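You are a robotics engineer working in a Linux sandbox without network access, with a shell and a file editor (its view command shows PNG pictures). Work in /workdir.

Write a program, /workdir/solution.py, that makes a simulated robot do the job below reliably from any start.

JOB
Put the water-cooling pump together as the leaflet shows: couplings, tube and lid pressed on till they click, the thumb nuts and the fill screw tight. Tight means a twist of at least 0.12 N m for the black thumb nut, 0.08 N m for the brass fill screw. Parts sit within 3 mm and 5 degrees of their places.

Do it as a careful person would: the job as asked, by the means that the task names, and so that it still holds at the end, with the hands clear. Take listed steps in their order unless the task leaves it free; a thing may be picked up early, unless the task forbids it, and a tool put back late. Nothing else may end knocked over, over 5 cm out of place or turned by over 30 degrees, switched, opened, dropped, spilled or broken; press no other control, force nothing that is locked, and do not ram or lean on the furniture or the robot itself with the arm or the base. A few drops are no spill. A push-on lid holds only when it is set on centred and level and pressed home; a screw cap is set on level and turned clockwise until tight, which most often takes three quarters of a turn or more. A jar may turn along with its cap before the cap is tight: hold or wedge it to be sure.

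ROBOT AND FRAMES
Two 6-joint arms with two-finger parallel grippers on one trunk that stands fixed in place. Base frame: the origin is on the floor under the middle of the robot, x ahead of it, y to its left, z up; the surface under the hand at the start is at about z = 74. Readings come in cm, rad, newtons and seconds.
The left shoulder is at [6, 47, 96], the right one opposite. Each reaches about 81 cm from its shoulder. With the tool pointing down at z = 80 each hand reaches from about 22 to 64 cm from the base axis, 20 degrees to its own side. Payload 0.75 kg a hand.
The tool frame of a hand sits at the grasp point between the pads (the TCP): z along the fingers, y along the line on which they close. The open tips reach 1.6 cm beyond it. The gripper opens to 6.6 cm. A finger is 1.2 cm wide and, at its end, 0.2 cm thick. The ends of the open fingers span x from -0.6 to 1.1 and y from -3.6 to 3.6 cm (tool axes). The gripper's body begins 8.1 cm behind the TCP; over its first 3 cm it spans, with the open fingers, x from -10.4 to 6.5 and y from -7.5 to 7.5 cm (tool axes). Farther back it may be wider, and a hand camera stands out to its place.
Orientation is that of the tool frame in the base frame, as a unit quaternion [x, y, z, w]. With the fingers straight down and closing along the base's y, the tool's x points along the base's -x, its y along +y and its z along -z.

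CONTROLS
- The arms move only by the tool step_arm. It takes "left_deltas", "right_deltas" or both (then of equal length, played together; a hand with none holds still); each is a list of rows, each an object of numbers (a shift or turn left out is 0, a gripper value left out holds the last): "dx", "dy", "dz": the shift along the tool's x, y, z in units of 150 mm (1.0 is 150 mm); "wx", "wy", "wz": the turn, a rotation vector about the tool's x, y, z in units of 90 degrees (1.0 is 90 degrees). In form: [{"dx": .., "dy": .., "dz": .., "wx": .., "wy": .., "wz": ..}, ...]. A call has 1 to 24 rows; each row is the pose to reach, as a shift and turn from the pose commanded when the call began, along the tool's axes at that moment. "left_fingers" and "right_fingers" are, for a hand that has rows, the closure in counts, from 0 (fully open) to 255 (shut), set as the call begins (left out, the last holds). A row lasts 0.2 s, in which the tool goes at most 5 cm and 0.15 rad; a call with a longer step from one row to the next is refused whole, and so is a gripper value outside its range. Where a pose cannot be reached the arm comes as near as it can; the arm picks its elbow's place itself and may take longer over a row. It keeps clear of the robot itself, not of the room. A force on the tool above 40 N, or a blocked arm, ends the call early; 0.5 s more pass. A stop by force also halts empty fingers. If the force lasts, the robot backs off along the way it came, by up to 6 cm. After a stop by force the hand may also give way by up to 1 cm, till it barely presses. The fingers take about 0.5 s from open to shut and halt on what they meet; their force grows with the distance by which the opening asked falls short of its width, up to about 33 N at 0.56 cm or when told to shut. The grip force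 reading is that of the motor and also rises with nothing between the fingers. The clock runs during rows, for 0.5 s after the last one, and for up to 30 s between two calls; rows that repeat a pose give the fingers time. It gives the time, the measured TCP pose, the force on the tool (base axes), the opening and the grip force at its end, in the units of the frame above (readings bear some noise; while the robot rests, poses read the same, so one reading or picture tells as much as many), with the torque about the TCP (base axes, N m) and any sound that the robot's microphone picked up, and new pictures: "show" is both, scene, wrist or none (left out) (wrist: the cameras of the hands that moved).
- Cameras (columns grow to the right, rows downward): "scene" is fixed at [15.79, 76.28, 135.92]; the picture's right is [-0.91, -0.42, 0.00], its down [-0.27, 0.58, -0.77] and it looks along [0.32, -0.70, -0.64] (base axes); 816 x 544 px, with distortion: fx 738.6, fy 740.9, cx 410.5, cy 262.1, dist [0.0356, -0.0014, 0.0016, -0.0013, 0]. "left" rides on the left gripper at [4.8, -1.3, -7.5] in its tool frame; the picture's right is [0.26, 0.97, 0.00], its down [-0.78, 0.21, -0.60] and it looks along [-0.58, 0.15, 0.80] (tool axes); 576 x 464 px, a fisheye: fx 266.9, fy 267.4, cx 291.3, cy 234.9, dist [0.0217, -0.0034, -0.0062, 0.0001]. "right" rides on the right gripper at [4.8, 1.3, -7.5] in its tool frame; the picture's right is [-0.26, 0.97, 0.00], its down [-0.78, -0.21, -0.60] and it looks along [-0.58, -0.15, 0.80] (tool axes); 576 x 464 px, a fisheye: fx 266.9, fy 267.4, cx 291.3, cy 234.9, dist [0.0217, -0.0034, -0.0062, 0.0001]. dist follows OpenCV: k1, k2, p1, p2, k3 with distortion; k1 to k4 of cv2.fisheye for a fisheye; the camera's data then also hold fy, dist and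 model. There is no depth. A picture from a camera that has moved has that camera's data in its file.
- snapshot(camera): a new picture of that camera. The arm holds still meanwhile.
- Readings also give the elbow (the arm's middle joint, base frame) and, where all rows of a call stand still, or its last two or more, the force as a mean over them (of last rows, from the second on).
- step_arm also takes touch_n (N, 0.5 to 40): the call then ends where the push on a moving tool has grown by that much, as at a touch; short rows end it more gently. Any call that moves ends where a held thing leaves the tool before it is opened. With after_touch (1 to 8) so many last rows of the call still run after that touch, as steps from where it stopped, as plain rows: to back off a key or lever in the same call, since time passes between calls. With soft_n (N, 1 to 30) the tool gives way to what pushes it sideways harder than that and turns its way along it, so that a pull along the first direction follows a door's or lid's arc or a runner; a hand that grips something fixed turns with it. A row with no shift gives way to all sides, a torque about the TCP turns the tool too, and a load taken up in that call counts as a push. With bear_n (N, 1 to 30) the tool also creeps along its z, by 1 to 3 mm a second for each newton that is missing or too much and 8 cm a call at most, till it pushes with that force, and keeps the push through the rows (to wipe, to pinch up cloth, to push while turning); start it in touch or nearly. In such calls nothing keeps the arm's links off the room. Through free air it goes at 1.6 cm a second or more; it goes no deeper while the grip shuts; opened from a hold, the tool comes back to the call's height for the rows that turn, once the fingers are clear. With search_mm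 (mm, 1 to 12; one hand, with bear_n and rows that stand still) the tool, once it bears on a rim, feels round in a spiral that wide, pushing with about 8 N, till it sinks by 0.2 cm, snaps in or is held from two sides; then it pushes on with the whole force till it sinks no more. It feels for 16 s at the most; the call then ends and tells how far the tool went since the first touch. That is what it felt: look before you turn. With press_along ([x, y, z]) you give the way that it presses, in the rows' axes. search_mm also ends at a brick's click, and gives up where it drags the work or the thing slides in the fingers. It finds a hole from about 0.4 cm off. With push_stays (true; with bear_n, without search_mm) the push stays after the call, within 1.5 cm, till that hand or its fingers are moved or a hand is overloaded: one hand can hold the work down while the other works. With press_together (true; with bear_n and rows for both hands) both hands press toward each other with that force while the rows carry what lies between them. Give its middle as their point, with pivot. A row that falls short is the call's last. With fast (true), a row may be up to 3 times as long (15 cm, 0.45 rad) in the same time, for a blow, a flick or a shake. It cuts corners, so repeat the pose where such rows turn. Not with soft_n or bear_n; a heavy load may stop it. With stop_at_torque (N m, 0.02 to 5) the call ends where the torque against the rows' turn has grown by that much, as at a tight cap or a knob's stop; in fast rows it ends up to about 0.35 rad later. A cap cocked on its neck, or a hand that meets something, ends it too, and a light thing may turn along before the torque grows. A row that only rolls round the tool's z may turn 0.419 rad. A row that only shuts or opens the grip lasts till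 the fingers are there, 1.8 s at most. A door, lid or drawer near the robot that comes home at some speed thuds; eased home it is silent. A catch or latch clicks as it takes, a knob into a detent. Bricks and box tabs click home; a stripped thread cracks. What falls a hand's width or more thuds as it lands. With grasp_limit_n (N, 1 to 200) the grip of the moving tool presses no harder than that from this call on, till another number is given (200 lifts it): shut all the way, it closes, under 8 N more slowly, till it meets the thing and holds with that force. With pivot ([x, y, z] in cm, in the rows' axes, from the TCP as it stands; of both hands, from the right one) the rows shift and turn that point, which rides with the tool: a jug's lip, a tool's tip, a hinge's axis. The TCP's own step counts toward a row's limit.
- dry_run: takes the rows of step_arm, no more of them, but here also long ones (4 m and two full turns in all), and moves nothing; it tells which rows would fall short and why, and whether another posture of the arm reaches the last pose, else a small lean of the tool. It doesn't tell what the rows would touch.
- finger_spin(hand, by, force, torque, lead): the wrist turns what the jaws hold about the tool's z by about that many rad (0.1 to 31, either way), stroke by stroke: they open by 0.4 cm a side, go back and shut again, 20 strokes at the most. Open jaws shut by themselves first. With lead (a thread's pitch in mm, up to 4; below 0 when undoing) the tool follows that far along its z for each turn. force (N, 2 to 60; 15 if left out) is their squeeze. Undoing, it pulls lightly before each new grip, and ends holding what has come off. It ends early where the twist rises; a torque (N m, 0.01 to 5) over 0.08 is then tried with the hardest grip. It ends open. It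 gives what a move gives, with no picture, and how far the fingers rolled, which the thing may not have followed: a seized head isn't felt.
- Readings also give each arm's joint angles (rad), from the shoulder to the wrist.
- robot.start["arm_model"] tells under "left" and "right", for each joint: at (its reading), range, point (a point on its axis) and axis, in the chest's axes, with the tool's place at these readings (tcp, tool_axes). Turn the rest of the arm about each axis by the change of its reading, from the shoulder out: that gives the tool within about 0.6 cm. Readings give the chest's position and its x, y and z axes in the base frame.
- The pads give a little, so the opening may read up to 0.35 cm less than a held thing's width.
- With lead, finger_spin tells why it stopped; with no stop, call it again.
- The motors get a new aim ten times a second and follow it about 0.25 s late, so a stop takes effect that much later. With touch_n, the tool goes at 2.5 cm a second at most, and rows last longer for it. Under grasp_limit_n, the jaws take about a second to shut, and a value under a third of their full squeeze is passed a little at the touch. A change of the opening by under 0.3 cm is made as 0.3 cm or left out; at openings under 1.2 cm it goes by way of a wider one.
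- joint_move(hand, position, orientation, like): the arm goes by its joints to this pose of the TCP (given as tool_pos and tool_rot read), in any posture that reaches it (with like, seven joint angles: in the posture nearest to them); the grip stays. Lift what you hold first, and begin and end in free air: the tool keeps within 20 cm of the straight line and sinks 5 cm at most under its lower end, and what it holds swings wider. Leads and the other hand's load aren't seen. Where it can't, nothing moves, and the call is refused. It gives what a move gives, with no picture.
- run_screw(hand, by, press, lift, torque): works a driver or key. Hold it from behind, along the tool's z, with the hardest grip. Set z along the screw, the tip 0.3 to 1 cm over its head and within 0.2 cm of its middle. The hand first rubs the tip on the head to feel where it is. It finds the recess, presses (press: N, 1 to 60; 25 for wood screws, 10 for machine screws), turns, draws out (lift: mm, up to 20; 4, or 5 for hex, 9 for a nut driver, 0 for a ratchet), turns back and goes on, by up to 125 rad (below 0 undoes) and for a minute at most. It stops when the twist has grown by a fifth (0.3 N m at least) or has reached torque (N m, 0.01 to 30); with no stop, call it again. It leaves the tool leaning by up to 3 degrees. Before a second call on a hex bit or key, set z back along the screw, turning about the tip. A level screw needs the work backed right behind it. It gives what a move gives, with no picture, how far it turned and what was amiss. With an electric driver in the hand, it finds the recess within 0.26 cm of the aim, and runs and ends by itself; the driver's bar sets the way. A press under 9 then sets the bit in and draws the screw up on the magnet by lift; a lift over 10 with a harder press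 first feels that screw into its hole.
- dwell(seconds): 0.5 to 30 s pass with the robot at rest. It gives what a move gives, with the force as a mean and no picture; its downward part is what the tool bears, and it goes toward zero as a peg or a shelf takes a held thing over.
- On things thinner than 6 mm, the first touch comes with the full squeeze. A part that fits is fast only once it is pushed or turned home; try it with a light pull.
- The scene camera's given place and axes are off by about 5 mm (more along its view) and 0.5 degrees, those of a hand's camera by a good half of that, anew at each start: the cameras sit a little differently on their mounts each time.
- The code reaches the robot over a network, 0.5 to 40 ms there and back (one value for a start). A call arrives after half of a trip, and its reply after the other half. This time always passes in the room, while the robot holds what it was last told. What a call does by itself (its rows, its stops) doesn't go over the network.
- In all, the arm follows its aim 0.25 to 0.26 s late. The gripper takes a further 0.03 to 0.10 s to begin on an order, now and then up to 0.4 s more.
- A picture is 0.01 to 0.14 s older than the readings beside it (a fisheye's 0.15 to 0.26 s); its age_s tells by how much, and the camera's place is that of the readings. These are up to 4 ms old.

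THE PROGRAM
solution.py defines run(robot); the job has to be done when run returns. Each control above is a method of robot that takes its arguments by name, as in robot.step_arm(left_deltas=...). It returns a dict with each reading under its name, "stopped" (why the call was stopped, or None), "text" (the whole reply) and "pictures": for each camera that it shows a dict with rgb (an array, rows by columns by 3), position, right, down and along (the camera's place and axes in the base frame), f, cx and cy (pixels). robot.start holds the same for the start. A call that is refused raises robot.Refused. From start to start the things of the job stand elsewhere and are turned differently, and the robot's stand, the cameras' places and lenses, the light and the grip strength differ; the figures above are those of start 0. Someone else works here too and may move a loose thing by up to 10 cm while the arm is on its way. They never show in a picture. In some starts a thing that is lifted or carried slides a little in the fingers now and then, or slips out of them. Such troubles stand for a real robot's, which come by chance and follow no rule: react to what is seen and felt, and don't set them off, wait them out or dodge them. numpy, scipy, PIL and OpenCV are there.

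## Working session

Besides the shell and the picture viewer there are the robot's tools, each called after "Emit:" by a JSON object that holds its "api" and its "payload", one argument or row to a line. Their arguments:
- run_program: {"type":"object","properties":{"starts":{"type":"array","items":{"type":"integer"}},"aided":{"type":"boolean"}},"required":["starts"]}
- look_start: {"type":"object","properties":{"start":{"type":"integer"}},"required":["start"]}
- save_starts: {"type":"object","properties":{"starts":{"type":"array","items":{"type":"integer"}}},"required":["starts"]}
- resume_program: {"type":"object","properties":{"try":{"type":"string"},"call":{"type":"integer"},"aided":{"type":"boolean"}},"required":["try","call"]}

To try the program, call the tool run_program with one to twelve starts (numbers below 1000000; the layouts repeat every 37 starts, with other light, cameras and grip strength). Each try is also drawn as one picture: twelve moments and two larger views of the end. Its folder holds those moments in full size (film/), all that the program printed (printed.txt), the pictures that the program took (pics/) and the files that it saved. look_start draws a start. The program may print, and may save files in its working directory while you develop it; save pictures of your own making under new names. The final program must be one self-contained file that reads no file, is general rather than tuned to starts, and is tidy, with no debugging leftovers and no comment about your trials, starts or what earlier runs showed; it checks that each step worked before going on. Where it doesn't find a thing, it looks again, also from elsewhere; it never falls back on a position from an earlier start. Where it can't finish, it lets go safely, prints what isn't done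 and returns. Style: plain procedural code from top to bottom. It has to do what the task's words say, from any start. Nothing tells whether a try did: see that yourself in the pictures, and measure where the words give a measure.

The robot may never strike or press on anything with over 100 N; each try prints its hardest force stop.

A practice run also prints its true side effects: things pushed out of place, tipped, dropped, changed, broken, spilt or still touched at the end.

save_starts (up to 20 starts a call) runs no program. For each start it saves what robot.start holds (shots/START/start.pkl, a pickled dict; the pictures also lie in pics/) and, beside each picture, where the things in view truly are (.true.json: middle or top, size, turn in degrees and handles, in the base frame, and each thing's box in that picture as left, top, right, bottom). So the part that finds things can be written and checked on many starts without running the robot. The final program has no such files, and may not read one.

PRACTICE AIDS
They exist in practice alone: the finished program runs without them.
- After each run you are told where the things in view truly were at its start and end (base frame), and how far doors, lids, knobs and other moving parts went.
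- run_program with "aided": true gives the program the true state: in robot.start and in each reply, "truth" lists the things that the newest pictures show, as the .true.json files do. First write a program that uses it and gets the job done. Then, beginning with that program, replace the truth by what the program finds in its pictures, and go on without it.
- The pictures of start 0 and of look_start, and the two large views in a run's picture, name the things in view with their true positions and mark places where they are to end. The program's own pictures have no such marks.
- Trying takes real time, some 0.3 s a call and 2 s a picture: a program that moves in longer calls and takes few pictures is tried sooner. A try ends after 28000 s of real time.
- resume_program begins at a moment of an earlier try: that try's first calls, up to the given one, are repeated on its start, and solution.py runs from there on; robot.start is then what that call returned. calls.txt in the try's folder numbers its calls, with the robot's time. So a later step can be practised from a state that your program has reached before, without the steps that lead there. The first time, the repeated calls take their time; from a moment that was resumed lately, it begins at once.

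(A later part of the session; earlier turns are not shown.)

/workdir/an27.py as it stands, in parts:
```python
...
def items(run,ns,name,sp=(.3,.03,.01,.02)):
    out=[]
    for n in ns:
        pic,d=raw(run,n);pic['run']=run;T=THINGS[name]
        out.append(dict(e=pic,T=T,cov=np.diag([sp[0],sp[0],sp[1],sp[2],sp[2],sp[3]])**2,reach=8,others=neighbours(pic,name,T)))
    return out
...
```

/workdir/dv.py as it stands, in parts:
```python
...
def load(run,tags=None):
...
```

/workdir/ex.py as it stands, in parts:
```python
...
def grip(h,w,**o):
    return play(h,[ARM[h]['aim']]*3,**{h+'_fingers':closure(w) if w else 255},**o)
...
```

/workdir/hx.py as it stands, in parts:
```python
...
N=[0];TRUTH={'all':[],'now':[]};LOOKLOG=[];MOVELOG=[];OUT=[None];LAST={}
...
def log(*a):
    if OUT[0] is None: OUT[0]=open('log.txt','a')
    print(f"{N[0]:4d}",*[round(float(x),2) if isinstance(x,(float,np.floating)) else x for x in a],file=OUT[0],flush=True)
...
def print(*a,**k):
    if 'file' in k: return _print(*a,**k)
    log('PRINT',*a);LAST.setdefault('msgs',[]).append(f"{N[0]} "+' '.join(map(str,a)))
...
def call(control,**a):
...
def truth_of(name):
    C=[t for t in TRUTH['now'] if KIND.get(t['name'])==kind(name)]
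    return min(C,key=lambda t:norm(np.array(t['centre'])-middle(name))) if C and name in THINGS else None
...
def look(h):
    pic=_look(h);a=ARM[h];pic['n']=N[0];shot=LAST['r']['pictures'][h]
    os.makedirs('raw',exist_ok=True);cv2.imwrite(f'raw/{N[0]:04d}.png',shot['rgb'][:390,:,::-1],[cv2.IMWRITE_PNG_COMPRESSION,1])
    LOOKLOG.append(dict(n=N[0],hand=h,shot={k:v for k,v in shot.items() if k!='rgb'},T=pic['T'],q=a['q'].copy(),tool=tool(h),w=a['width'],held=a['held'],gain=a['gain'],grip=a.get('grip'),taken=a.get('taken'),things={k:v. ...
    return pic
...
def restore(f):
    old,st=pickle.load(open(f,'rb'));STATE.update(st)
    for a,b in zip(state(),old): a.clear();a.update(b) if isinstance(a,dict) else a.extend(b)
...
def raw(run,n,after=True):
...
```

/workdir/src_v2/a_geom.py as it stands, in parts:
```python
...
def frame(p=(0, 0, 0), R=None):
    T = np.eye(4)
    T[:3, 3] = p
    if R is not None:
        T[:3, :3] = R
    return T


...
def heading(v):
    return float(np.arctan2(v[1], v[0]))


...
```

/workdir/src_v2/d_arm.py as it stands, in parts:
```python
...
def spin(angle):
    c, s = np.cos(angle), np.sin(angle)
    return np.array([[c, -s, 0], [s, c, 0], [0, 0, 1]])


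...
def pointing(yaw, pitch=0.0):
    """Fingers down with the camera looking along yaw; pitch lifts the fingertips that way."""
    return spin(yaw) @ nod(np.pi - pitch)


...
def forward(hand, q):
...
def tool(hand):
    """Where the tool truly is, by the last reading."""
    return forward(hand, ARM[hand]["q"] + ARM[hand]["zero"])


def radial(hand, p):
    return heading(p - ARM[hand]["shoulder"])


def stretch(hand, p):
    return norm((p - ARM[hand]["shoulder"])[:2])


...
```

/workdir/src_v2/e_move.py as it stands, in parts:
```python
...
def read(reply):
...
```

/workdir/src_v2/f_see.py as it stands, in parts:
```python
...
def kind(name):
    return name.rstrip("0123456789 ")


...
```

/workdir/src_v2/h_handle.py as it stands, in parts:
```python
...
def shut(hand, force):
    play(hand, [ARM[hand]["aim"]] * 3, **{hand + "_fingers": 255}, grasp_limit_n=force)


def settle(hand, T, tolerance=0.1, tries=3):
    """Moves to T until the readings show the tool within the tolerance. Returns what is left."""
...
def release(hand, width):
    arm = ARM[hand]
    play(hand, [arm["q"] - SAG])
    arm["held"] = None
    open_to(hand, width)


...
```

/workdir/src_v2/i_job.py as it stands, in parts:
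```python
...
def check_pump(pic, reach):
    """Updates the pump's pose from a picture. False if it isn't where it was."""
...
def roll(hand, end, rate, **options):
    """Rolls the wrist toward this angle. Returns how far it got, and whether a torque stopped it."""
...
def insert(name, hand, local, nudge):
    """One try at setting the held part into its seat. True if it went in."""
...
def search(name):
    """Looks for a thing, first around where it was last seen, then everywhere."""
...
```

```bash
cd /workdir && cat > e1.py <<'E'
import hx
from hx import *
def adopt(robot,run,n):
    STATE['robot']=robot;s=robot.start;LAST['t']=s['t'];LAST['r']=s
    cks=[f for f in glob.glob(f'/workdir/runs/{run}/ck/*.pkl') if int(os.path.basename(f).split('_')[0])<=n]
    restore(max(cks,key=lambda f:int(os.path.basename(f).split('_')[0])))
    d=[d for d in pickle.load(open(f'/workdir/runs/{run}/logs.pkl','rb'))[0] if d['n']<=n][-1]
    THINGS.clear();THINGS.update(d.get('after',d['things']));STATE['busy']=d['hand'];N[0]=n
    for h in HANDS: ARM[h]['held']=None
    read(s)
    for h in HANDS: ARM[h]['aim']=ARM[h]['q']-SAG
    return d
def run(robot):
    d=adopt(robot,'041_start6',244);hand=d['hand'];arm=ARM[hand];name='nut 1';grip=MOUNTING['nut']
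    release(hand,3.0)
    def stroke(by,force,thr,rate=.125,x=.2):
        if arm['q'][5]+by>2.85: roll(hand,-2.0,.41)
        check_pump(hx.look(hand),6);THINGS[name]=THINGS['body']@frame(SEATS[name])
        R=pointing(heading(-tool(hand)[:3,0]));point=at(THINGS['body'],np.add(SEATS[name],grip['point']))
        settle(hand,frame(point-R@[x,0,grip['pad'][1]],R),.1);shut(hand,force);r0=LAST['r']
        turned,stopped=roll(hand,arm['aim'][5]+by,rate,**({'stop_at_torque':thr} if thr else {}));r=LAST['r']
        hx.call('snapshot',camera=hand);t=truth_of(name)
        log('S force',force,r0[hand+'_finger_force'],'thr',thr,'rate',rate,'turned',turned,stopped,'Mz',r0[hand+'_moment'][2],r[hand+'_moment'][2],'w',r0[hand+'_gripper_width'],arm['width'],'yaw',t['yaw']-TRUTH['b']['yaw'],TRUTH['b']['yaw'],[l for l in r['text'].split('\n') if 'torque' in l])
        release(hand,3.0)
    for thr in (.02,.03,.04,.06,.04,.06): stroke(.5,200,thr)
    for f in (6,6,6,6,10,10,15,15,20,20,200,200): stroke(.45,f,0)
    for thr in (.04,.06,.08,.1,.13,.04,.06,.08,.1,.13): stroke(.5,200,thr)
    for thr in (.06,.1,.13): stroke(.5,200,thr,.04)
    for f in (6,10,15,20,200): stroke(-.3,f,0)
E
cat > solution.py <<'E'
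import sys
sys.path.insert(0, '/workdir')
from e1 import run
E
```

```text
(no output)
```

Emit:
{"api": "resume_program", "payload": {
  "try": "041_start6",
  "call": 244,
  "aided": true
}}

```text
start 6: the program ran to its end; ended at 803 s after 299 calls; force stops 0; side effects: none; picture: runs/042_start6/film.png
truly, at the start (base frame, cm): pump body middle [52.7, 17.5, 77.4], turned -94.0 degrees; orange impeller middle [42.9, 20.3, 75.1], turned 67.0 degrees; red seal ring middle [26.6, 20.5, 75.5], turned -65.0 degrees; white pump top middle [26.8, 3.3, 75.6], turned -64.0 degrees; blue strainer middle [40.2, -3.1, 76.8], turned 24.0 degrees; black thumb nut middle [46.7, -13.2, 74.7], turned -124.0 degrees; black thumb nut middle [46.0, -27.8, 74.7], turned 57.0 degrees; black thumb nut middle [35.5, -36.2, 74.7], turned 124.0 degrees; black thumb nut middle [54.8, -28.5, 74.7], turned 173.0 degrees; chrome hose coupling middle [43.9, -37.7, 74.9], turned 159.0 degrees; chrome hose coupling middle [45.6, -6.9, 74.9], turned -160.0 degrees; clear reservoir tube middle [40.3, 5.4, 76.3], turned -60.0 degrees; black reservoir lid middle [48.0, -19.9, 75.0], turned 115.0 degrees; brass fill screw middle [26.8, -9.4, 75.0], turned -47.0 degrees; seal holder middle [26.6, 20.5, 74.9], turned -65.0 degrees; fitting holder middle [36.6, -23.0, 74.7], turned -90.0 degrees
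truly, at the end (base frame, cm): pump body middle [48.6, 25.5, 77.4], turned -91.0 degrees; white pump top middle [48.6, 25.5, 79.6], turned -91.0 degrees; blue strainer middle [40.2, -3.1, 76.8], turned 24.0 degrees; black thumb nut middle [50.4, 19.4, 80.9], turned 85.0 degrees; black thumb nut middle [46.0, -27.8, 74.7], turned 57.0 degrees; black thumb nut middle [35.5, -36.2, 74.7], turned 124.0 degrees; black thumb nut middle [54.8, -28.5, 74.7], turned 173.0 degrees; chrome hose coupling middle [43.9, -37.7, 74.9], turned 159.0 degrees; chrome hose coupling middle [45.6, -6.9, 74.9], turned -160.0 degrees; clear reservoir tube middle [40.3, 5.4, 76.3], turned -60.0 degrees; black reservoir lid middle [48.0, -19.9, 75.0], turned 115.0 degrees; brass fill screw middle [26.8, -9.4, 75.0], turned -47.0 degrees; seal holder middle [26.6, 20.5, 74.9], turned -65.0 degrees; key switch middle [34.7, -51.9, 75.5], turned -90.0 degrees; key switch middle [38.5, -51.9, 75.5], turned -90.0 degrees; key switch middle [34.7, -55.5, 75.5], turned -90.0 degrees
```

```bash
cd /workdir; grep " S force" runs/042_start6/log.txt | cut -c1-150; grep " S force" runs/042_start6/log.txt | grep -o "\['.*" | sort | uniq -c | head -5
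```

```text
 254 S force 200 33.4 thr 0.02 rate 0.12 turned 0.5 False Mz -0.04 0.13 w 1.48 1.48 yaw 62.0 -88.0 []
 263 S force 200 32.9 thr 0.03 rate 0.12 turned 0.5 False Mz 0.0 0.08 w 1.48 1.48 yaw 36.0 -89.0 []
 271 S force 200 32.9 thr 0.04 rate 0.12 turned 0.5 False Mz -0.02 0.14 w 1.46 1.46 yaw 8.0 -89.0 []
 278 S force 200 32.8 thr 0.06 rate 0.12 turned 0.5 False Mz 0.01 0.15 w 1.46 1.46 yaw -21.0 -89.0 []
 287 S force 200 32.9 thr 0.04 rate 0.12 turned 0.49 False Mz 0.0 0.18 w 1.46 1.46 yaw -48.0 -89.0 []
 295 S force 200 32.6 thr 0.06 rate 0.12 turned 0.5 False Mz 0.07 0.14 w 1.46 1.46 yaw -76.0 -89.0 []
 302 S force 6 7.2 thr 0 rate 0.12 turned 0.45 False Mz -0.01 0.15 w 1.51 1.51 yaw 259.0 -89.0 []
 311 S force 6 7.1 thr 0 rate 0.12 turned 0.43 False Mz -0.04 0.17 w 1.51 1.51 yaw 234.0 -89.0 []
 318 S force 6 4.1 thr 0 rate 0.12 turned 0.45 False Mz 0.03 0.21 w 1.53 1.53 yaw 214.0 -89.0 []
 326 S force 6 5.3 thr 0 rate 0.12 turned 0.44 False Mz 0.04 0.2 w 1.51 1.56 yaw 214.0 -89.0 []
 335 S force 10 8.5 thr 0 rate 0.12 turned 0.44 False Mz 0.01 0.11 w 1.56 1.48 yaw 214.0 -89.0 []
 344 S force 10 9.0 thr 0 rate 0.12 turned 0.44 False Mz 0.08 0.14 w 1.48 1.56 yaw 209.0 -89.0 []
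 352 S force 15 12.8 thr 0 rate 0.12 turned 0.44 False Mz 0.01 0.17 w 1.53 1.48 yaw 207.0 -89.0 []
 359 S force 15 12.4 thr 0 rate 0.12 turned 0.44 False Mz -0.01 0.26 w 1.48 1.53 yaw 207.0 -89.0 []
 368 S force 20 19.0 thr 0 rate 0.12 turned 0.44 False Mz -0.11 0.21 w 1.51 1.48 yaw 206.0 -89.0 []
 377 S force 20 19.8 thr 0 rate 0.12 turned 0.44 False Mz -0.06 0.18 w 1.48 1.51 yaw 201.0 -89.0 []
 385 S force 200 32.8 thr 0 rate 0.12 turned 0.43 False Mz 0.06 0.36 w 1.48 1.43 yaw 196.0 -89.0 []
 394 S force 200 33.4 thr 0 rate 0.12 turned 0.43 False Mz 0.0 0.45 w 1.4 1.43 yaw 176.0 -90.0 []
 402 S force 200 33.2 thr 0.04 rate 0.12 turned 0.07 True Mz 0.06 -0.25 w 1.46 1.48 yaw 176.0 -89.0 ['stopped in row 3 (left hand): the torque grew by
 410 S force 200 33.1 thr 0.06 rate 0.12 turned 0.05 True Mz 0.06 -0.28 w 1.48 1.48 yaw 176.0 -89.0 ['stopped in row 3 (left hand): the torque grew by
 417 S force 200 32.8 thr 0.08 rate 0.12 turned 0.48 False Mz 0.03 0.23 w 1.48 1.46 yaw 175.0 -89.0 []
 425 S force 200 32.4 thr 0.1 rate 0.12 turned 0.25 True Mz 0.06 -0.26 w 1.46 1.46 yaw 175.0 -89.0 ['stopped in row 4 (left hand): the torque grew by 
 432 S force 200 33.2 thr 0.13 rate 0.12 turned 0.11 True Mz -0.01 -0.19 w 1.46 1.48 yaw 175.0 -89.0 ['stopped in row 3 (left hand): the torque grew b
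 442 S force 200 33.2 thr 0.04 rate 0.12 turned 0.23 True Mz -0.07 -0.36 w 1.48 1.46 yaw 176.0 -90.0 ['stopped in row 3 (left hand): the torque grew b
 451 S force 200 32.8 thr 0.06 rate 0.12 turned 0.08 True Mz -0.04 -0.31 w 1.46 1.43 yaw 176.0 -90.0 ['stopped in row 3 (left hand): the torque grew b
 460 S force 200 33.7 thr 0.08 rate 0.12 turned 0.05 True Mz 0.02 -0.23 w 1.43 1.46 yaw 176.0 -90.0 ['stopped in row 3 (left hand): the torque grew by
 469 S force 200 32.6 thr 0.1 rate 0.12 turned 0.06 True Mz 0.04 -0.19 w 1.43 1.46 yaw 176.0 -90.0 ['stopped in row 3 (left hand): the torque grew by 
 478 S force 200 33.0 thr 0.13 rate 0.12 turned 0.49 False Mz 0.04 0.26 w 1.43 1.48 yaw 176.0 -91.0 []
 485 S force 200 32.7 thr 0.06 rate 0.04 turned 0.35 True Mz -0.11 -0.22 w 1.48 1.46 yaw 176.0 -91.0 ['stopped in row 11 (left hand): the torque grew 
 494 S force 200 33.0 thr 0.1 rate 0.04 turned 0.04 True Mz -0.05 -0.27 w 1.46 1.46 yaw 176.0 -91.0 ['stopped in row 3 (left hand): the torque grew by
 503 S force 200 33.3 thr 0.13 rate 0.04 turned 0.04 True Mz 0.0 -0.24 w 1.46 1.46 yaw 176.0 -91.0 ['stopped in row 3 (left hand): the torque grew by 
 510 S force 6 6.5 thr 0 rate 0.12 turned -0.29 False Mz 0.11 -0.17 w 1.51 1.53 yaw 176.0 -91.0 []
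 517 S force 10 8.0 thr 0 rate 0.12 turned -0.29 False Mz -0.05 -0.17 w 1.53 1.56 yaw 176.0 -91.0 []
 524 S force 15 12.7 thr 0 rate 0.12 turned -0.29 False Mz -0.08 -0.22 w 1.53 1.48 yaw 176.0 -91.0 []
 532 S force 20 19.7 thr 0 rate 0.12 turned -0.29 False Mz 0.03 -0.25 w 1.46 1.51 yaw 176.0 -91.0 []
 541 S force 200 33.2 thr 0 rate 0.12 turned -0.29 False Mz -0.05 -0.2 w 1.48 1.48 yaw 176.0 -91.0 []
      1 ['stopped in row 11 (left hand): the torque grew by the amount asked; the commanded pose is now the measured one']
      9 ['stopped in row 3 (left hand): the torque grew by the amount asked; the commanded pose is now the measured one']
      1 ['stopped in row 4 (left hand): the torque grew by the amount asked; the commanded pose is now the measured one']
```

```bash
cd /workdir
grep -h "sunk coupling\|clicked\|pressed\|left coupling" runs/041_start{4,5,27}/log.txt | cut -c1-170; sed -n '/===== nut 4/,/PRINT/p' runs/041_start27/log.txt | head -30 | cut -c1-150; grep -h "lined" runs/041_start*/log.txt | grep -v "start27" | python3 -c "
import sys,re,numpy as np,collections
E=collections.defaultdict(list)
for l in sys.stdin:
    m=re.search(r'lined (\D+?) ?\d? \[.*ERR \[([^]]*)\]',l)
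    if m: E[m[1]].append([float(x) for x in m[2].split()])
np.set_printoptions(precision=2,suppress=True)
for k,v in E.items(): v=np.array(v);v=v[np.abs(v).max(1)<1];print(k,len(v),v.mean(0),v.std(0),np.abs(v).max(0))"
```

```text
 747 sunk coupling 1 [-0.06  0.07  0.55] TRUE [-0.03  0.05  0.48] tilt 1 yaw 78 ERR [-0.03 -0.03 -0.07] right
 749 pressed 9 [-1.7 -3.3 14.7] True
 751 clicked coupling 1 [-0.19 -0.02 -0.05] [-0.08  0.12 -0.05] TRUE [-0.02 -0.05 -0.02] tilt 4 yaw 78 ERR [-0.15 -0.08  0.03] right
 754 clicked coupling 1 [-0.18 -0.02 -0.05] [-0.08  0.11 -0.05] TRUE [-0.02 -0.05 -0.02] tilt 4 yaw 78 ERR [-0.14 -0.07  0.03] right
 761 left coupling 1 [ 0.04 -0.01  0.34] 0.69 0.79 [-0.01  0.04  1.  ] TRUE [-0.02 -0.05 -0.02] tilt 4 yaw 78 ERR [ 0.08 -0.02 -0.36] right
 822 sunk coupling 2 [-0.07  0.06  0.59] TRUE [0.03 0.05 0.48] tilt 2 yaw -3 ERR [-0.06  0.07 -0.11] right
 828 pressed 21 [ 2.3  5.2 23.1] True
 830 clicked coupling 2 [-0.17  0.22 -0.11] [ 0.16  0.07 -0.1 ] TRUE [-0.08  0.15 -0.12] tilt 7 yaw -6 ERR [-0.11  0.03 -0.01] right
 833 clicked coupling 2 [-0.14  0.2  -0.1 ] [ 0.14  0.06 -0.09] TRUE [-0.08  0.15 -0.12] tilt 7 yaw -6 ERR [-0.08  0.02 -0.02] right
 840 left coupling 2 [0.13 0.03 0.02] 0.53 0.59 [0.09 0.09 0.99] TRUE [ 0.02  0.15 -0.02] tilt 6 yaw -6 ERR [ 0.17 -0.01 -0.04] right
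 928 pressed 15 [ 1.9  4.7 21.7] True
 930 clicked tube [-0.02 -0.    0.07] [0.01 0.03 0.07] TRUE [ 0.   -0.03 -0.03] tilt 0 yaw -25 ERR [ 0.01  0.03 -0.1 ] right
 968 pressed 9 [-0.7 -2.2 11.1] True
 970 clicked lid [ 0.03 -0.01  0.05] [ 0.08 -0.    0.05] TRUE [ 0.   -0.03  0.  ] tilt 0 yaw 63 ERR [-0.03  0.02 -0.05] right
 796 sunk coupling 1 [-0.12  0.12  0.65] TRUE [-0.04  0.02  0.48] tilt 2 yaw -26 ERR [-0.06 -0.1  -0.17] left
 800 pressed 15 [-1.2  3.2 18. ] True
 802 clicked coupling 1 [-0.18  0.06 -0.  ] [ 0.04  0.05 -0.  ] TRUE [-0.09 -0.06 -0.02] tilt 4 yaw -28 ERR [-0.07 -0.14 -0.02] left
 805 clicked coupling 1 [-0.19  0.11 -0.01] [ 0.04  0.05 -0.01] TRUE [-0.09 -0.06 -0.02] tilt 4 yaw -28 ERR [-0.07 -0.18 -0.01] left
 812 left coupling 1 [ 0.06 -0.01  0.22] 0.58 0.59 [0.06 0.03 1.  ] TRUE [-0.09 -0.06 -0.02] tilt 4 yaw -28 ERR [ 0.15 -0.03 -0.24] left
 907 sunk coupling 2 [-0.07  0.09  0.64] TRUE [0.01 0.11 0.48] tilt 2 yaw 297 ERR [-0.04  0.07 -0.16] left
 912 pressed 18 [ 4.  -2.8 24. ] True
 914 clicked coupling 2 [-0.26  0.28 -0.06] [ 0.24 -0.05 -0.05] TRUE [-0.08  0.16 -0.02] tilt 9 yaw 298 ERR [-0.21  0.04  0.04] left
 917 clicked coupling 2 [-0.25  0.28 -0.05] [ 0.23 -0.05 -0.04] TRUE [-0.08  0.16 -0.02] tilt 9 yaw 298 ERR [-0.2   0.04  0.03] left
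 924 left coupling 2 [0.06 0.08 0.1 ] 0.6 0.69 [ 0.12 -0.01  0.99] TRUE [-0.08  0.16 -0.02] tilt 8 yaw 298 ERR [ 0.15 -0.04 -0.12] left
1053 pressed 15 [-1.2  0.1 15.6] True
1055 clicked tube [ 0.01  0.08 -0.  ] [-0.02 -0.05 -0.  ] TRUE [-0.04  0.02 -0.03] tilt 0 yaw 286 ERR [-0.06  0.05 -0.03] left
1109 pressed 6 [-1.5  1.7 17.4] True
1111 clicked lid [-0.01  0.07  0.09] [-0.06  0.13  0.09] TRUE [ 0.05 -0.03  0.  ] tilt 0 yaw 275 ERR [ 0.03  0.12 -0.09] left
 771 sunk coupling 1 [-0.05  0.04  0.63] TRUE [ 0.04 -0.02  0.58] tilt 2 yaw 205 ERR [-0.08 -0.06 -0.05] right
 774 pressed 12 [-0.3  2.1 20.7] True
 776 clicked coupling 1 [-0.07  0.02  0.02] [-0.02  0.01  0.02] TRUE [ 0.04 -0.02 -0.02] tilt 1 yaw 205 ERR [-0.1  -0.06 -0.04] right
 778 clicked coupling 1 [-0.07  0.02  0.02] [-0.02  0.01  0.02] TRUE [ 0.04 -0.02 -0.02] tilt 1 yaw 205 ERR [-0.11 -0.05 -0.04] right
 785 left coupling 1 [-0.19  0.08 -0.02] 0.68 0.74 [ 0.02 -0.08  1.  ] TRUE [ 0.04 -0.02 -0.02] tilt 1 yaw 205 ERR [-0.21 -0.13  0.01] right
 862 sunk coupling 2 [-0.11  0.1   0.65] TRUE [-0.03  0.09  0.48] tilt 3 yaw -9 ERR [-0.06  0.05 -0.17] right
 868 pressed 21 [-1.4 -2.8 24.5] True
 870 clicked coupling 2 [-0.2   0.22 -0.02] [ 0.01  0.13 -0.02] TRUE [-0.03  0.09 -0.12] tilt 7 yaw -7 ERR [-0.21  0.05 -0.09] right
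 873 clicked coupling 2 [-0.2   0.21 -0.02] [-0.    0.1  -0.02] TRUE [-0.03  0.09 -0.02] tilt 6 yaw -7 ERR [-0.2   0.05  0.01] right
 880 left coupling 2 [-0.07 -0.01 -0.06] 0.53 0.53 [0.04 0.07 1.  ] TRUE [-0.03  0.09 -0.02] tilt 5 yaw -7 ERR [0.05 0.1  0.04] right
1083 pressed 15 [ 1.5  3.9 19.2] True
1085 clicked tube [0.02 0.01 0.06] [0.01 0.03 0.06] TRUE [ 0.03 -0.07 -0.03] tilt 0 yaw 221 ERR [ 0.    0.08 -0.09] right
 581 ===== nut 4 t 1073.6 cpu 50.47
 582 bring nut 4 right [ 51.68 -26.1   75.85]
 586 check nut 4 0.96 64 [-0.06  0.03  0.03 -0.   -0.    0.  ]
 592 took nut 4 1.49 1.55
 594 rival 0.98 [-0.13 -0.04  0.04 -0.    0.07  0.  ]
 594 grip nut 4 0.98 [0. 0. 0. 0. 0. 0.] 1.49
 599 grip nut 4 0.8 [-0.    0.    0.01 -0.   -0.01  0.  ] 1.49
 599 pump 0.79 498 [-0.01 -0.02  0.01 -0.   -0.    0.01]
 603 grip nut 4 0.88 [ 0.01  0.   -0.02 -0.   -0.01  0.  ] 1.49
 603 pump 0.81 479 [ 0.01 -0.01  0.02 -0.    0.    0.  ]
 603 lined nut 4 [ 0.08 -0.1   1.05] TRUE [ 0.03 -0.01  0.86] tilt 4 yaw 16 ERR [-0.11  0.02 -0.19] right
 605 grip nut 4 0.79 [ 0.01 -0.   -0.01 -0.   -0.01  0.  ] 1.45
 605 pump 0.82 471 [ 0.01  0.04  0.02  0.   -0.    0.  ]
 605 lined nut 4 [ 0.04 -0.04  1.03] TRUE [-0.06  0.04  0.86] tilt 4 yaw -2 ERR [-0.11  0.06 -0.17] right
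 610 grip nut 4 0.96 [ 0.   -0.01 -0.   -0.   -0.    0.  ] 1.45
 612 down nut 4 [-0.09 -0.02  0.    0.    0.01 -0.  ]
 619 check nut 4 0.97 64 [-0.05  0.01  0.    0.   -0.    0.  ]
 619 PRINT nut 4: the nut 4 sits askew in the fingers
 621 ===== nut 4 t 1141.3 cpu 52.05
 622 bring nut 4 right [ 47.04 -29.9   75.85]
 625 check nut 4 0.96 64 [-0.09  0.03  0.03  0.   -0.   -0.  ]
 629 took nut 4 1.47 1.55
 631 grip nut 4 0.87 [-0.06 -0.02 -0.05  0.   -0.01  0.  ] 1.47
 637 grip nut 4 0.9 [-0.08 -0.04 -0.01 -0.01  0.03  0.  ] 1.47
 637 pump 0.84 379 [-0.   -0.06 -0.03 -0.   -0.   -0.  ]
 642 grip nut 4 0.92 [-0.07 -0.03 -0.   -0.    0.03  0.  ] 1.47
 642 pump 0.83 387 [-0.02  0.02  0.01 -0.    0.    0.  ]
 642 lined nut 4 [ 0.03 -0.06  1.03] TRUE [ 0.03 -0.01  0.86] tilt 2 yaw -2 ERR [-0.04 -0.03 -0.16] right
 644 sunk nut 4 [0.02 0.05 0.59] TRUE [-0.06  0.04  0.46] tilt 0 yaw 1 ERR [-0.02  0.08 -0.13] right
 647 pulled nut 4 [ 0.   -0.03  0.53] [-0.07 -0.02  0.01] [-3.9 -6.4 -5.4] 
impeller 24 [ 0.02  0.01 -0.08] [0.06 0.05 0.07] [0.13 0.11 0.31]
ring 20 [ 0.   -0.01 -0.16] [0.05 0.04 0.07] [0.11 0.1  0.32]
top 25 [-0.   -0.02 -0.13] [0.04 0.07 0.06] [0.11 0.17 0.4 ]
nut 47 [-0.04 -0.   -0.1 ] [0.05 0.05 0.06] [0.19 0.14 0.22]
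coupling 16 [-0.01  0.02 -0.09] [0.04 0.06 0.05] [0.07 0.15 0.17]
strainer 7 [-0.05  0.03 -0.07] [0.04 0.04 0.03] [0.11 0.08 0.14]
tube 10 [-0.04  0.01 -0.12] [0.07 0.04 0.06] [0.16 0.08 0.21]
lid 4 [ 0.    0.02 -0.06] [0.03 0.03 0.04] [0.04 0.05 0.13]
screw 7 [ 0.05  0.02 -0.12] [0.03 0.06 0.06] [0.1  0.1  0.21]
```

```bash
cd /workdir; cat > t4.py <<'E'
from hx import *
import re
P=__builtins__.print
for run in sys.argv[2:]:
    run=run.split('/')[-1];raw(run,100);L,M=pickle.load(open(f'runs/{run}/logs.pkl','rb'));txt=open(f'runs/{run}/log.txt').read()
    for m in re.finditer(r'(\d+) pressed (\d+)',txt):
        n=int(m[1]);k=(int(m[2])-6)//3+1;ms=[x for x in M if n-k-4<=x[0]<=n]
        if not ms[0][5] or kind(ms[0][5])!=sys.argv[1]: continue
        ms=ms[-k-3:];T0=forward(ms[0][1],ms[0][2]+ARM[ms[0][1]]['zero']);R=spin(radial(ms[0][1],T0[:3,3])).T
        P(run,ms[0][5],ms[0][1],'stretch',round(stretch(ms[0][1],T0[:3,3])),'tool x',R@T0[:3,0],'q',ms[0][2])
        for x in ms[1:]:
            T=forward(x[1],x[2]+ARM[x[1]]['zero']);g=gap(T0,T);P('  ',x[0],R@g[:3],R@g[3:]/DEG,R@x[3],((x[2]-ms[0][2])*1000).round().astype(int))
E
python3 t4.py coupling runs/041_start{4,5,27} runs/040_start7
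```

```text
041_start4 coupling 1 right stretch 44 tool x [-0.65 -0.76  0.  ] q [ 1.01  0.45  1.69 -0.03  0.99 -0.88]
   744 [-0.09  0.09 -0.01] [ 0.12  0.11 -0.16] [ 2.93 -0.85 -2.5 ] [ 1 -1  3  2  1  2]
   746 [ 0.01  0.09 -0.55] [ 0.08 -0.23 -0.12] [ 3.32 -0.71  7.7 ] [  1   8   8   2 -20   3]
   748 [ 0.04  0.14 -0.76] [ 0.06 -0.46 -0.04] [-0.32  0.86 17.7 ] [  3  10  13   1 -31   3]
   749 [ 0.06  0.22 -1.15] [ 0.29 -0.36 -0.05] [-3.69 -0.36 14.7 ] [  3  19  13   6 -38   0]
041_start4 coupling 2 right stretch 42 tool x [-0.91  0.41 -0.  ] q [ 1.06  0.41  1.76 -0.04  0.97  0.41]
   819 [-0.03 -0.07 -0.07] [ 0.01 -0.17  0.1 ] [ 1.43  0.93 -3.  ] [-2 -1  5  0 -6 -4]
   821 [ 0.1  -0.14 -0.51] [ 0.01 -0.49  0.08] [-6.69 -0.59  3.1 ] [ -3   7   8   0 -24  -5]
   823 [ 0.28 -0.23 -0.73] [-0.13 -1.15  0.07] [ 2.36  0.31 16.5 ] [ -4  10  12  -3 -42  -3]
   824 [ 0.36 -0.26 -0.83] [-0.12 -1.47  0.2 ] [-1.3   0.87 17.6 ] [ -5  11  15  -3 -52  -7]
   825 [ 0.32 -0.27 -0.92] [-0.05 -1.23  0.2 ] [-1.19 -0.33 19.5 ] [ -6  14  13  -1 -49  -9]
   826 [ 0.31 -0.26 -0.97] [-0.05 -1.23  0.2 ] [-1.82 -0.23 20.6 ] [ -6  15  14  -1 -50  -8]
   827 [ 0.33 -0.27 -0.96] [-0.13 -1.31  0.2 ] [ 5.94 -0.53 25.4 ] [ -5  14  14  -3 -52  -7]
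   828 [ 0.24 -0.25 -1.2 ] [ 0.18 -0.98  0.2 ] [ 5.66  0.58 23.1 ] [ -7  20  15   4 -52 -13]
041_start5 coupling 1 left stretch 48 tool x [-0.07 -1.    0.  ] q [-0.85  0.58  1.46  0.02  1.07 -1.49]
   793 [0.06 0.09 0.  ] [ 0.28 -0.24 -0.1 ] [-1.47 -0.43 -2.6 ] [ 0 -1  1  5 -5 -1]
   795 [ 0.19  0.12 -0.37] [ 0.21 -0.71 -0.08] [-5.26  0.45  2.6 ] [  1   4   7   4 -23   1]
   797 [ 0.23  0.1  -0.5 ] [ 0.28 -0.86 -0.08] [-0.34 -0.37 16.7 ] [  0   6   9   5 -29  -1]
   798 [ 0.23  0.14 -0.63] [ 0.28 -0.86 -0.07] [ 0.79 -0.32 20.  ] [  1   8   9   5 -32   0]
   799 [ 0.19  0.19 -0.95] [ 0.13 -0.92  0.05] [ 3.09 -0.91 17.  ] [  3  11  16   3 -43   1]
   800 [ 0.18  0.18 -1.06] [ 0.14 -0.92  0.16] [-3.18  1.26 18.  ] [  3  13  17   3 -46  -1]
041_start5 coupling 2 left stretch 45 tool x [-0.84 -0.54 -0.01] q [-0.84  0.49  1.6   0.03  1.   -0.57]
   904 [-0.15  0.13 -0.1 ] [ 0.13  0.72 -0.23] [ 0.81  0.88 -0.5 ] [ 2  5 -4  3 12  5]
   906 [-0.03  0.11 -0.72] [ 0.25 -0.1  -0.21] [-7.54  1.12  3.4 ] [  1  10  10   5 -22   1]
   908 [ 0.15  0.2  -1.01] [ 0.2  -0.75 -0.2 ] [ 2.06 -0.13 16.4 ] [  3  14  15   4 -42   4]
   909 [ 0.23  0.29 -1.13] [ 0.19 -0.92 -0.08] [-3.58  0.99 17.8 ] [  5  17  15   4 -47   4]
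   910 [ 0.24  0.27 -1.19] [ 0.21 -0.75  0.05] [-3.93  0.91 19.6 ] [  4  20  12   4 -44   1]
   911 [ 0.26  0.27 -1.22] [ 0.22 -0.59  0.16] [-5.16  1.64 21.8 ] [  4  22   8   5 -41  -2]
   912 [ 0.19  0.25 -1.45] [ 0.22 -0.75  0.17] [ 4.77  1.04 24.  ] [  4  23  16   5 -52  -2]
041_start27 coupling 1 right stretch 45 tool x [-0.06 -1.   -0.02] q [ 1.01  0.48  1.62 -0.03  1.04 -1.49]
   768 [ 0.02  0.02 -0.22] [ 0.1   0.02 -0.01] [ 2.69  0.1  -1.9 ] [ 0  5  1  2 -5 -1]
   770 [ 0.03  0.05 -0.74] [ 0.11 -0.67 -0.08] [-6.32  0.86  5.3 ] [  0   7  17   3 -36  -1]
   772 [ 0.05  0.07 -1.01] [ 0.13 -0.78 -0.1 ] [-6.57 -0.03 16.2 ] [  1  11  20   3 -45   0]
   773 [ 0.01  0.07 -1.19] [ 0.07 -0.56  0.01] [-3.55  0.29 17.2 ] [  1  16  19   2 -45  -1]
   774 [ 0.03  0.08 -1.36] [ 0.06 -0.56  0.11] [ 1.59  1.41 20.7 ] [  1  19  20   2 -49  -2]
041_start27 coupling 2 right stretch 42 tool x [-0.89 -0.45 -0.01] q [ 1.03  0.4   1.76 -0.05  0.97 -0.43]
   859 [ 0.01  0.09 -0.18] [ 0.03  0.11 -0.01] [ 4.32 -0.41 -1.9 ] [ 2  5 -1  1 -2  2]
   861 [ 0.14  0.17 -0.59] [ 0.12 -0.28 -0.04] [-1.48  1.54  4.1 ] [  3  12   4   3 -21   2]
   863 [ 0.35  0.31 -0.83] [ 0.16 -0.89  0.09] [ 1.12  1.21 16.5 ] [  6  17   6   3 -38   3]
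   864 [ 0.37  0.32 -0.9 ] [ 0.23 -1.04  0.09] [-3.15  1.18 17.3 ] [  6  17   7   5 -43   2]
   865 [ 0.38  0.33 -0.95] [ 0.23 -1.04  0.08] [-3.78  1.24 21.6 ] [  6  18   8   5 -44   2]
   866 [ 0.38  0.33 -0.95] [ 0.23 -1.04  0.08] [-2.01  1.08 23.1 ] [  6  18   8   5 -44   2]
   867 [ 0.38  0.33 -0.96] [ 0.22 -1.04  0.08] [-4.65  0.56 25.7 ] [  6  18   8   5 -44   2]
   868 [ 0.26  0.25 -1.27] [ 0.13 -0.53  0.08] [-3.11 -0.35 24.5 ] [  5  26   7   3 -43   2]
040_start7 coupling 1 left stretch 44 tool x [-0.79  0.61 -0.  ] q [-0.89  0.46  1.67  0.03  0.98  0.63]
   867 [ 0.05 -0.02 -0.54] [ 0.18 -0.32 -0.13] [-6.8  -0.13  3.7 ] [ -2   8   8   4 -21  -2]
   869 [ 0.04 -0.05 -0.68] [ 0.07 -0.34 -0.12] [-2.91 -0.8  15.  ] [ -2  10  10   1 -26   0]
   870 [ 0.04 -0.02 -0.75] [ 0.06 -0.23 -0.04] [-5.51 -0.3  15.7 ] [ -1  12   9   1 -25  -1]
   871 [ 0.06 -0.02 -0.79] [ 0.08 -0.34 -0.04] [ 4.42 -0.21 20.3 ] [ -1  12  10   2 -28  -1]
   872 [-0.06  0.03 -1.28] [0.28 0.04 0.22] [ 3.18  0.19 14.1 ] [ -2  22  13   6 -34  -9]
040_start7 coupling 2 left stretch 46 tool x [0.26 0.97 0.01] q [-0.86  0.52  1.58  0.05  1.    1.8 ]
   933 [0.01 0.06 0.03] [-0. -0. -0.] [-0.66  0.61 -1.7 ] [ 1  0 -1  0  1  1]
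   935 [ 0.02  0.11 -0.51] [ 0.06 -0.16  0.03] [-2.56  0.31  4.5 ] [  2   7   7   1 -17   1]
   937 [-0.    0.1  -0.73] [ 0.02 -0.    0.03] [-4.19  0.31 15.8 ] [  2  12   7   0 -19   1]
   938 [-0.02  0.12 -0.77] [-0.04  0.15 -0.08] [-5.98 -0.75 17.8 ] [  3  14   5  -1 -16   4]
   939 [-0.01  0.08 -1.16] [-0.02  0.41  0.04] [-6.31 -1.4  15.7 ] [  2  24   3   0 -20   1]
```

```bash
cd /workdir && wc -l src/* hx.py && ls
```

```text
   88 src/a_geom.py
   75 src/b_models.py
  320 src/c_vision.py
  137 src/d_arm.py
   91 src/e_move.py
  105 src/f_see.py
  383 src/g_plan.py
  210 src/h_afind.py
  354 src/h_handle.py
  330 src/i_job.py
   85 hx.py
 2178 total
E.pkl
__pycache__
an1.py
an10.py
an11.py
an12.py
an13.py
an14.py
an15.py
an16.py
an17.py
an18.py
an19.py
an2.py
an20.py
an21.py
an22.py
an23.py
an24.py
an25.py
an26.py
an27.py
an28.py
an29.py
an3.py
an30.py
an31.py
an32.py
an33.py
an34.py
an35.py
an36.py
an36.txt
an37.py
an38.py
an39.py
an4.py
an5.py
an6.py
an7.py
an8.py
an9.py
arms.pkl
cal.pkl
cal0.pkl
cal1.pkl
ck
colours.pkl
dev.py
dv.py
e1.py
ex.py
exp1.py
exp2.py
hx.py
lay.py
pics
pl.py
pl0.txt
pl1.txt
runs
sh.py
shots
solution.py
src
src_v1
src_v2
st.py
start0
sv.py
svcal.pkl
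t1.py
t2.py
t3.py
t4.py
t5.py
t6.py
t7.py
t8.py
trunk.pkl
v
vw.py
zoom.py
zz.py
```

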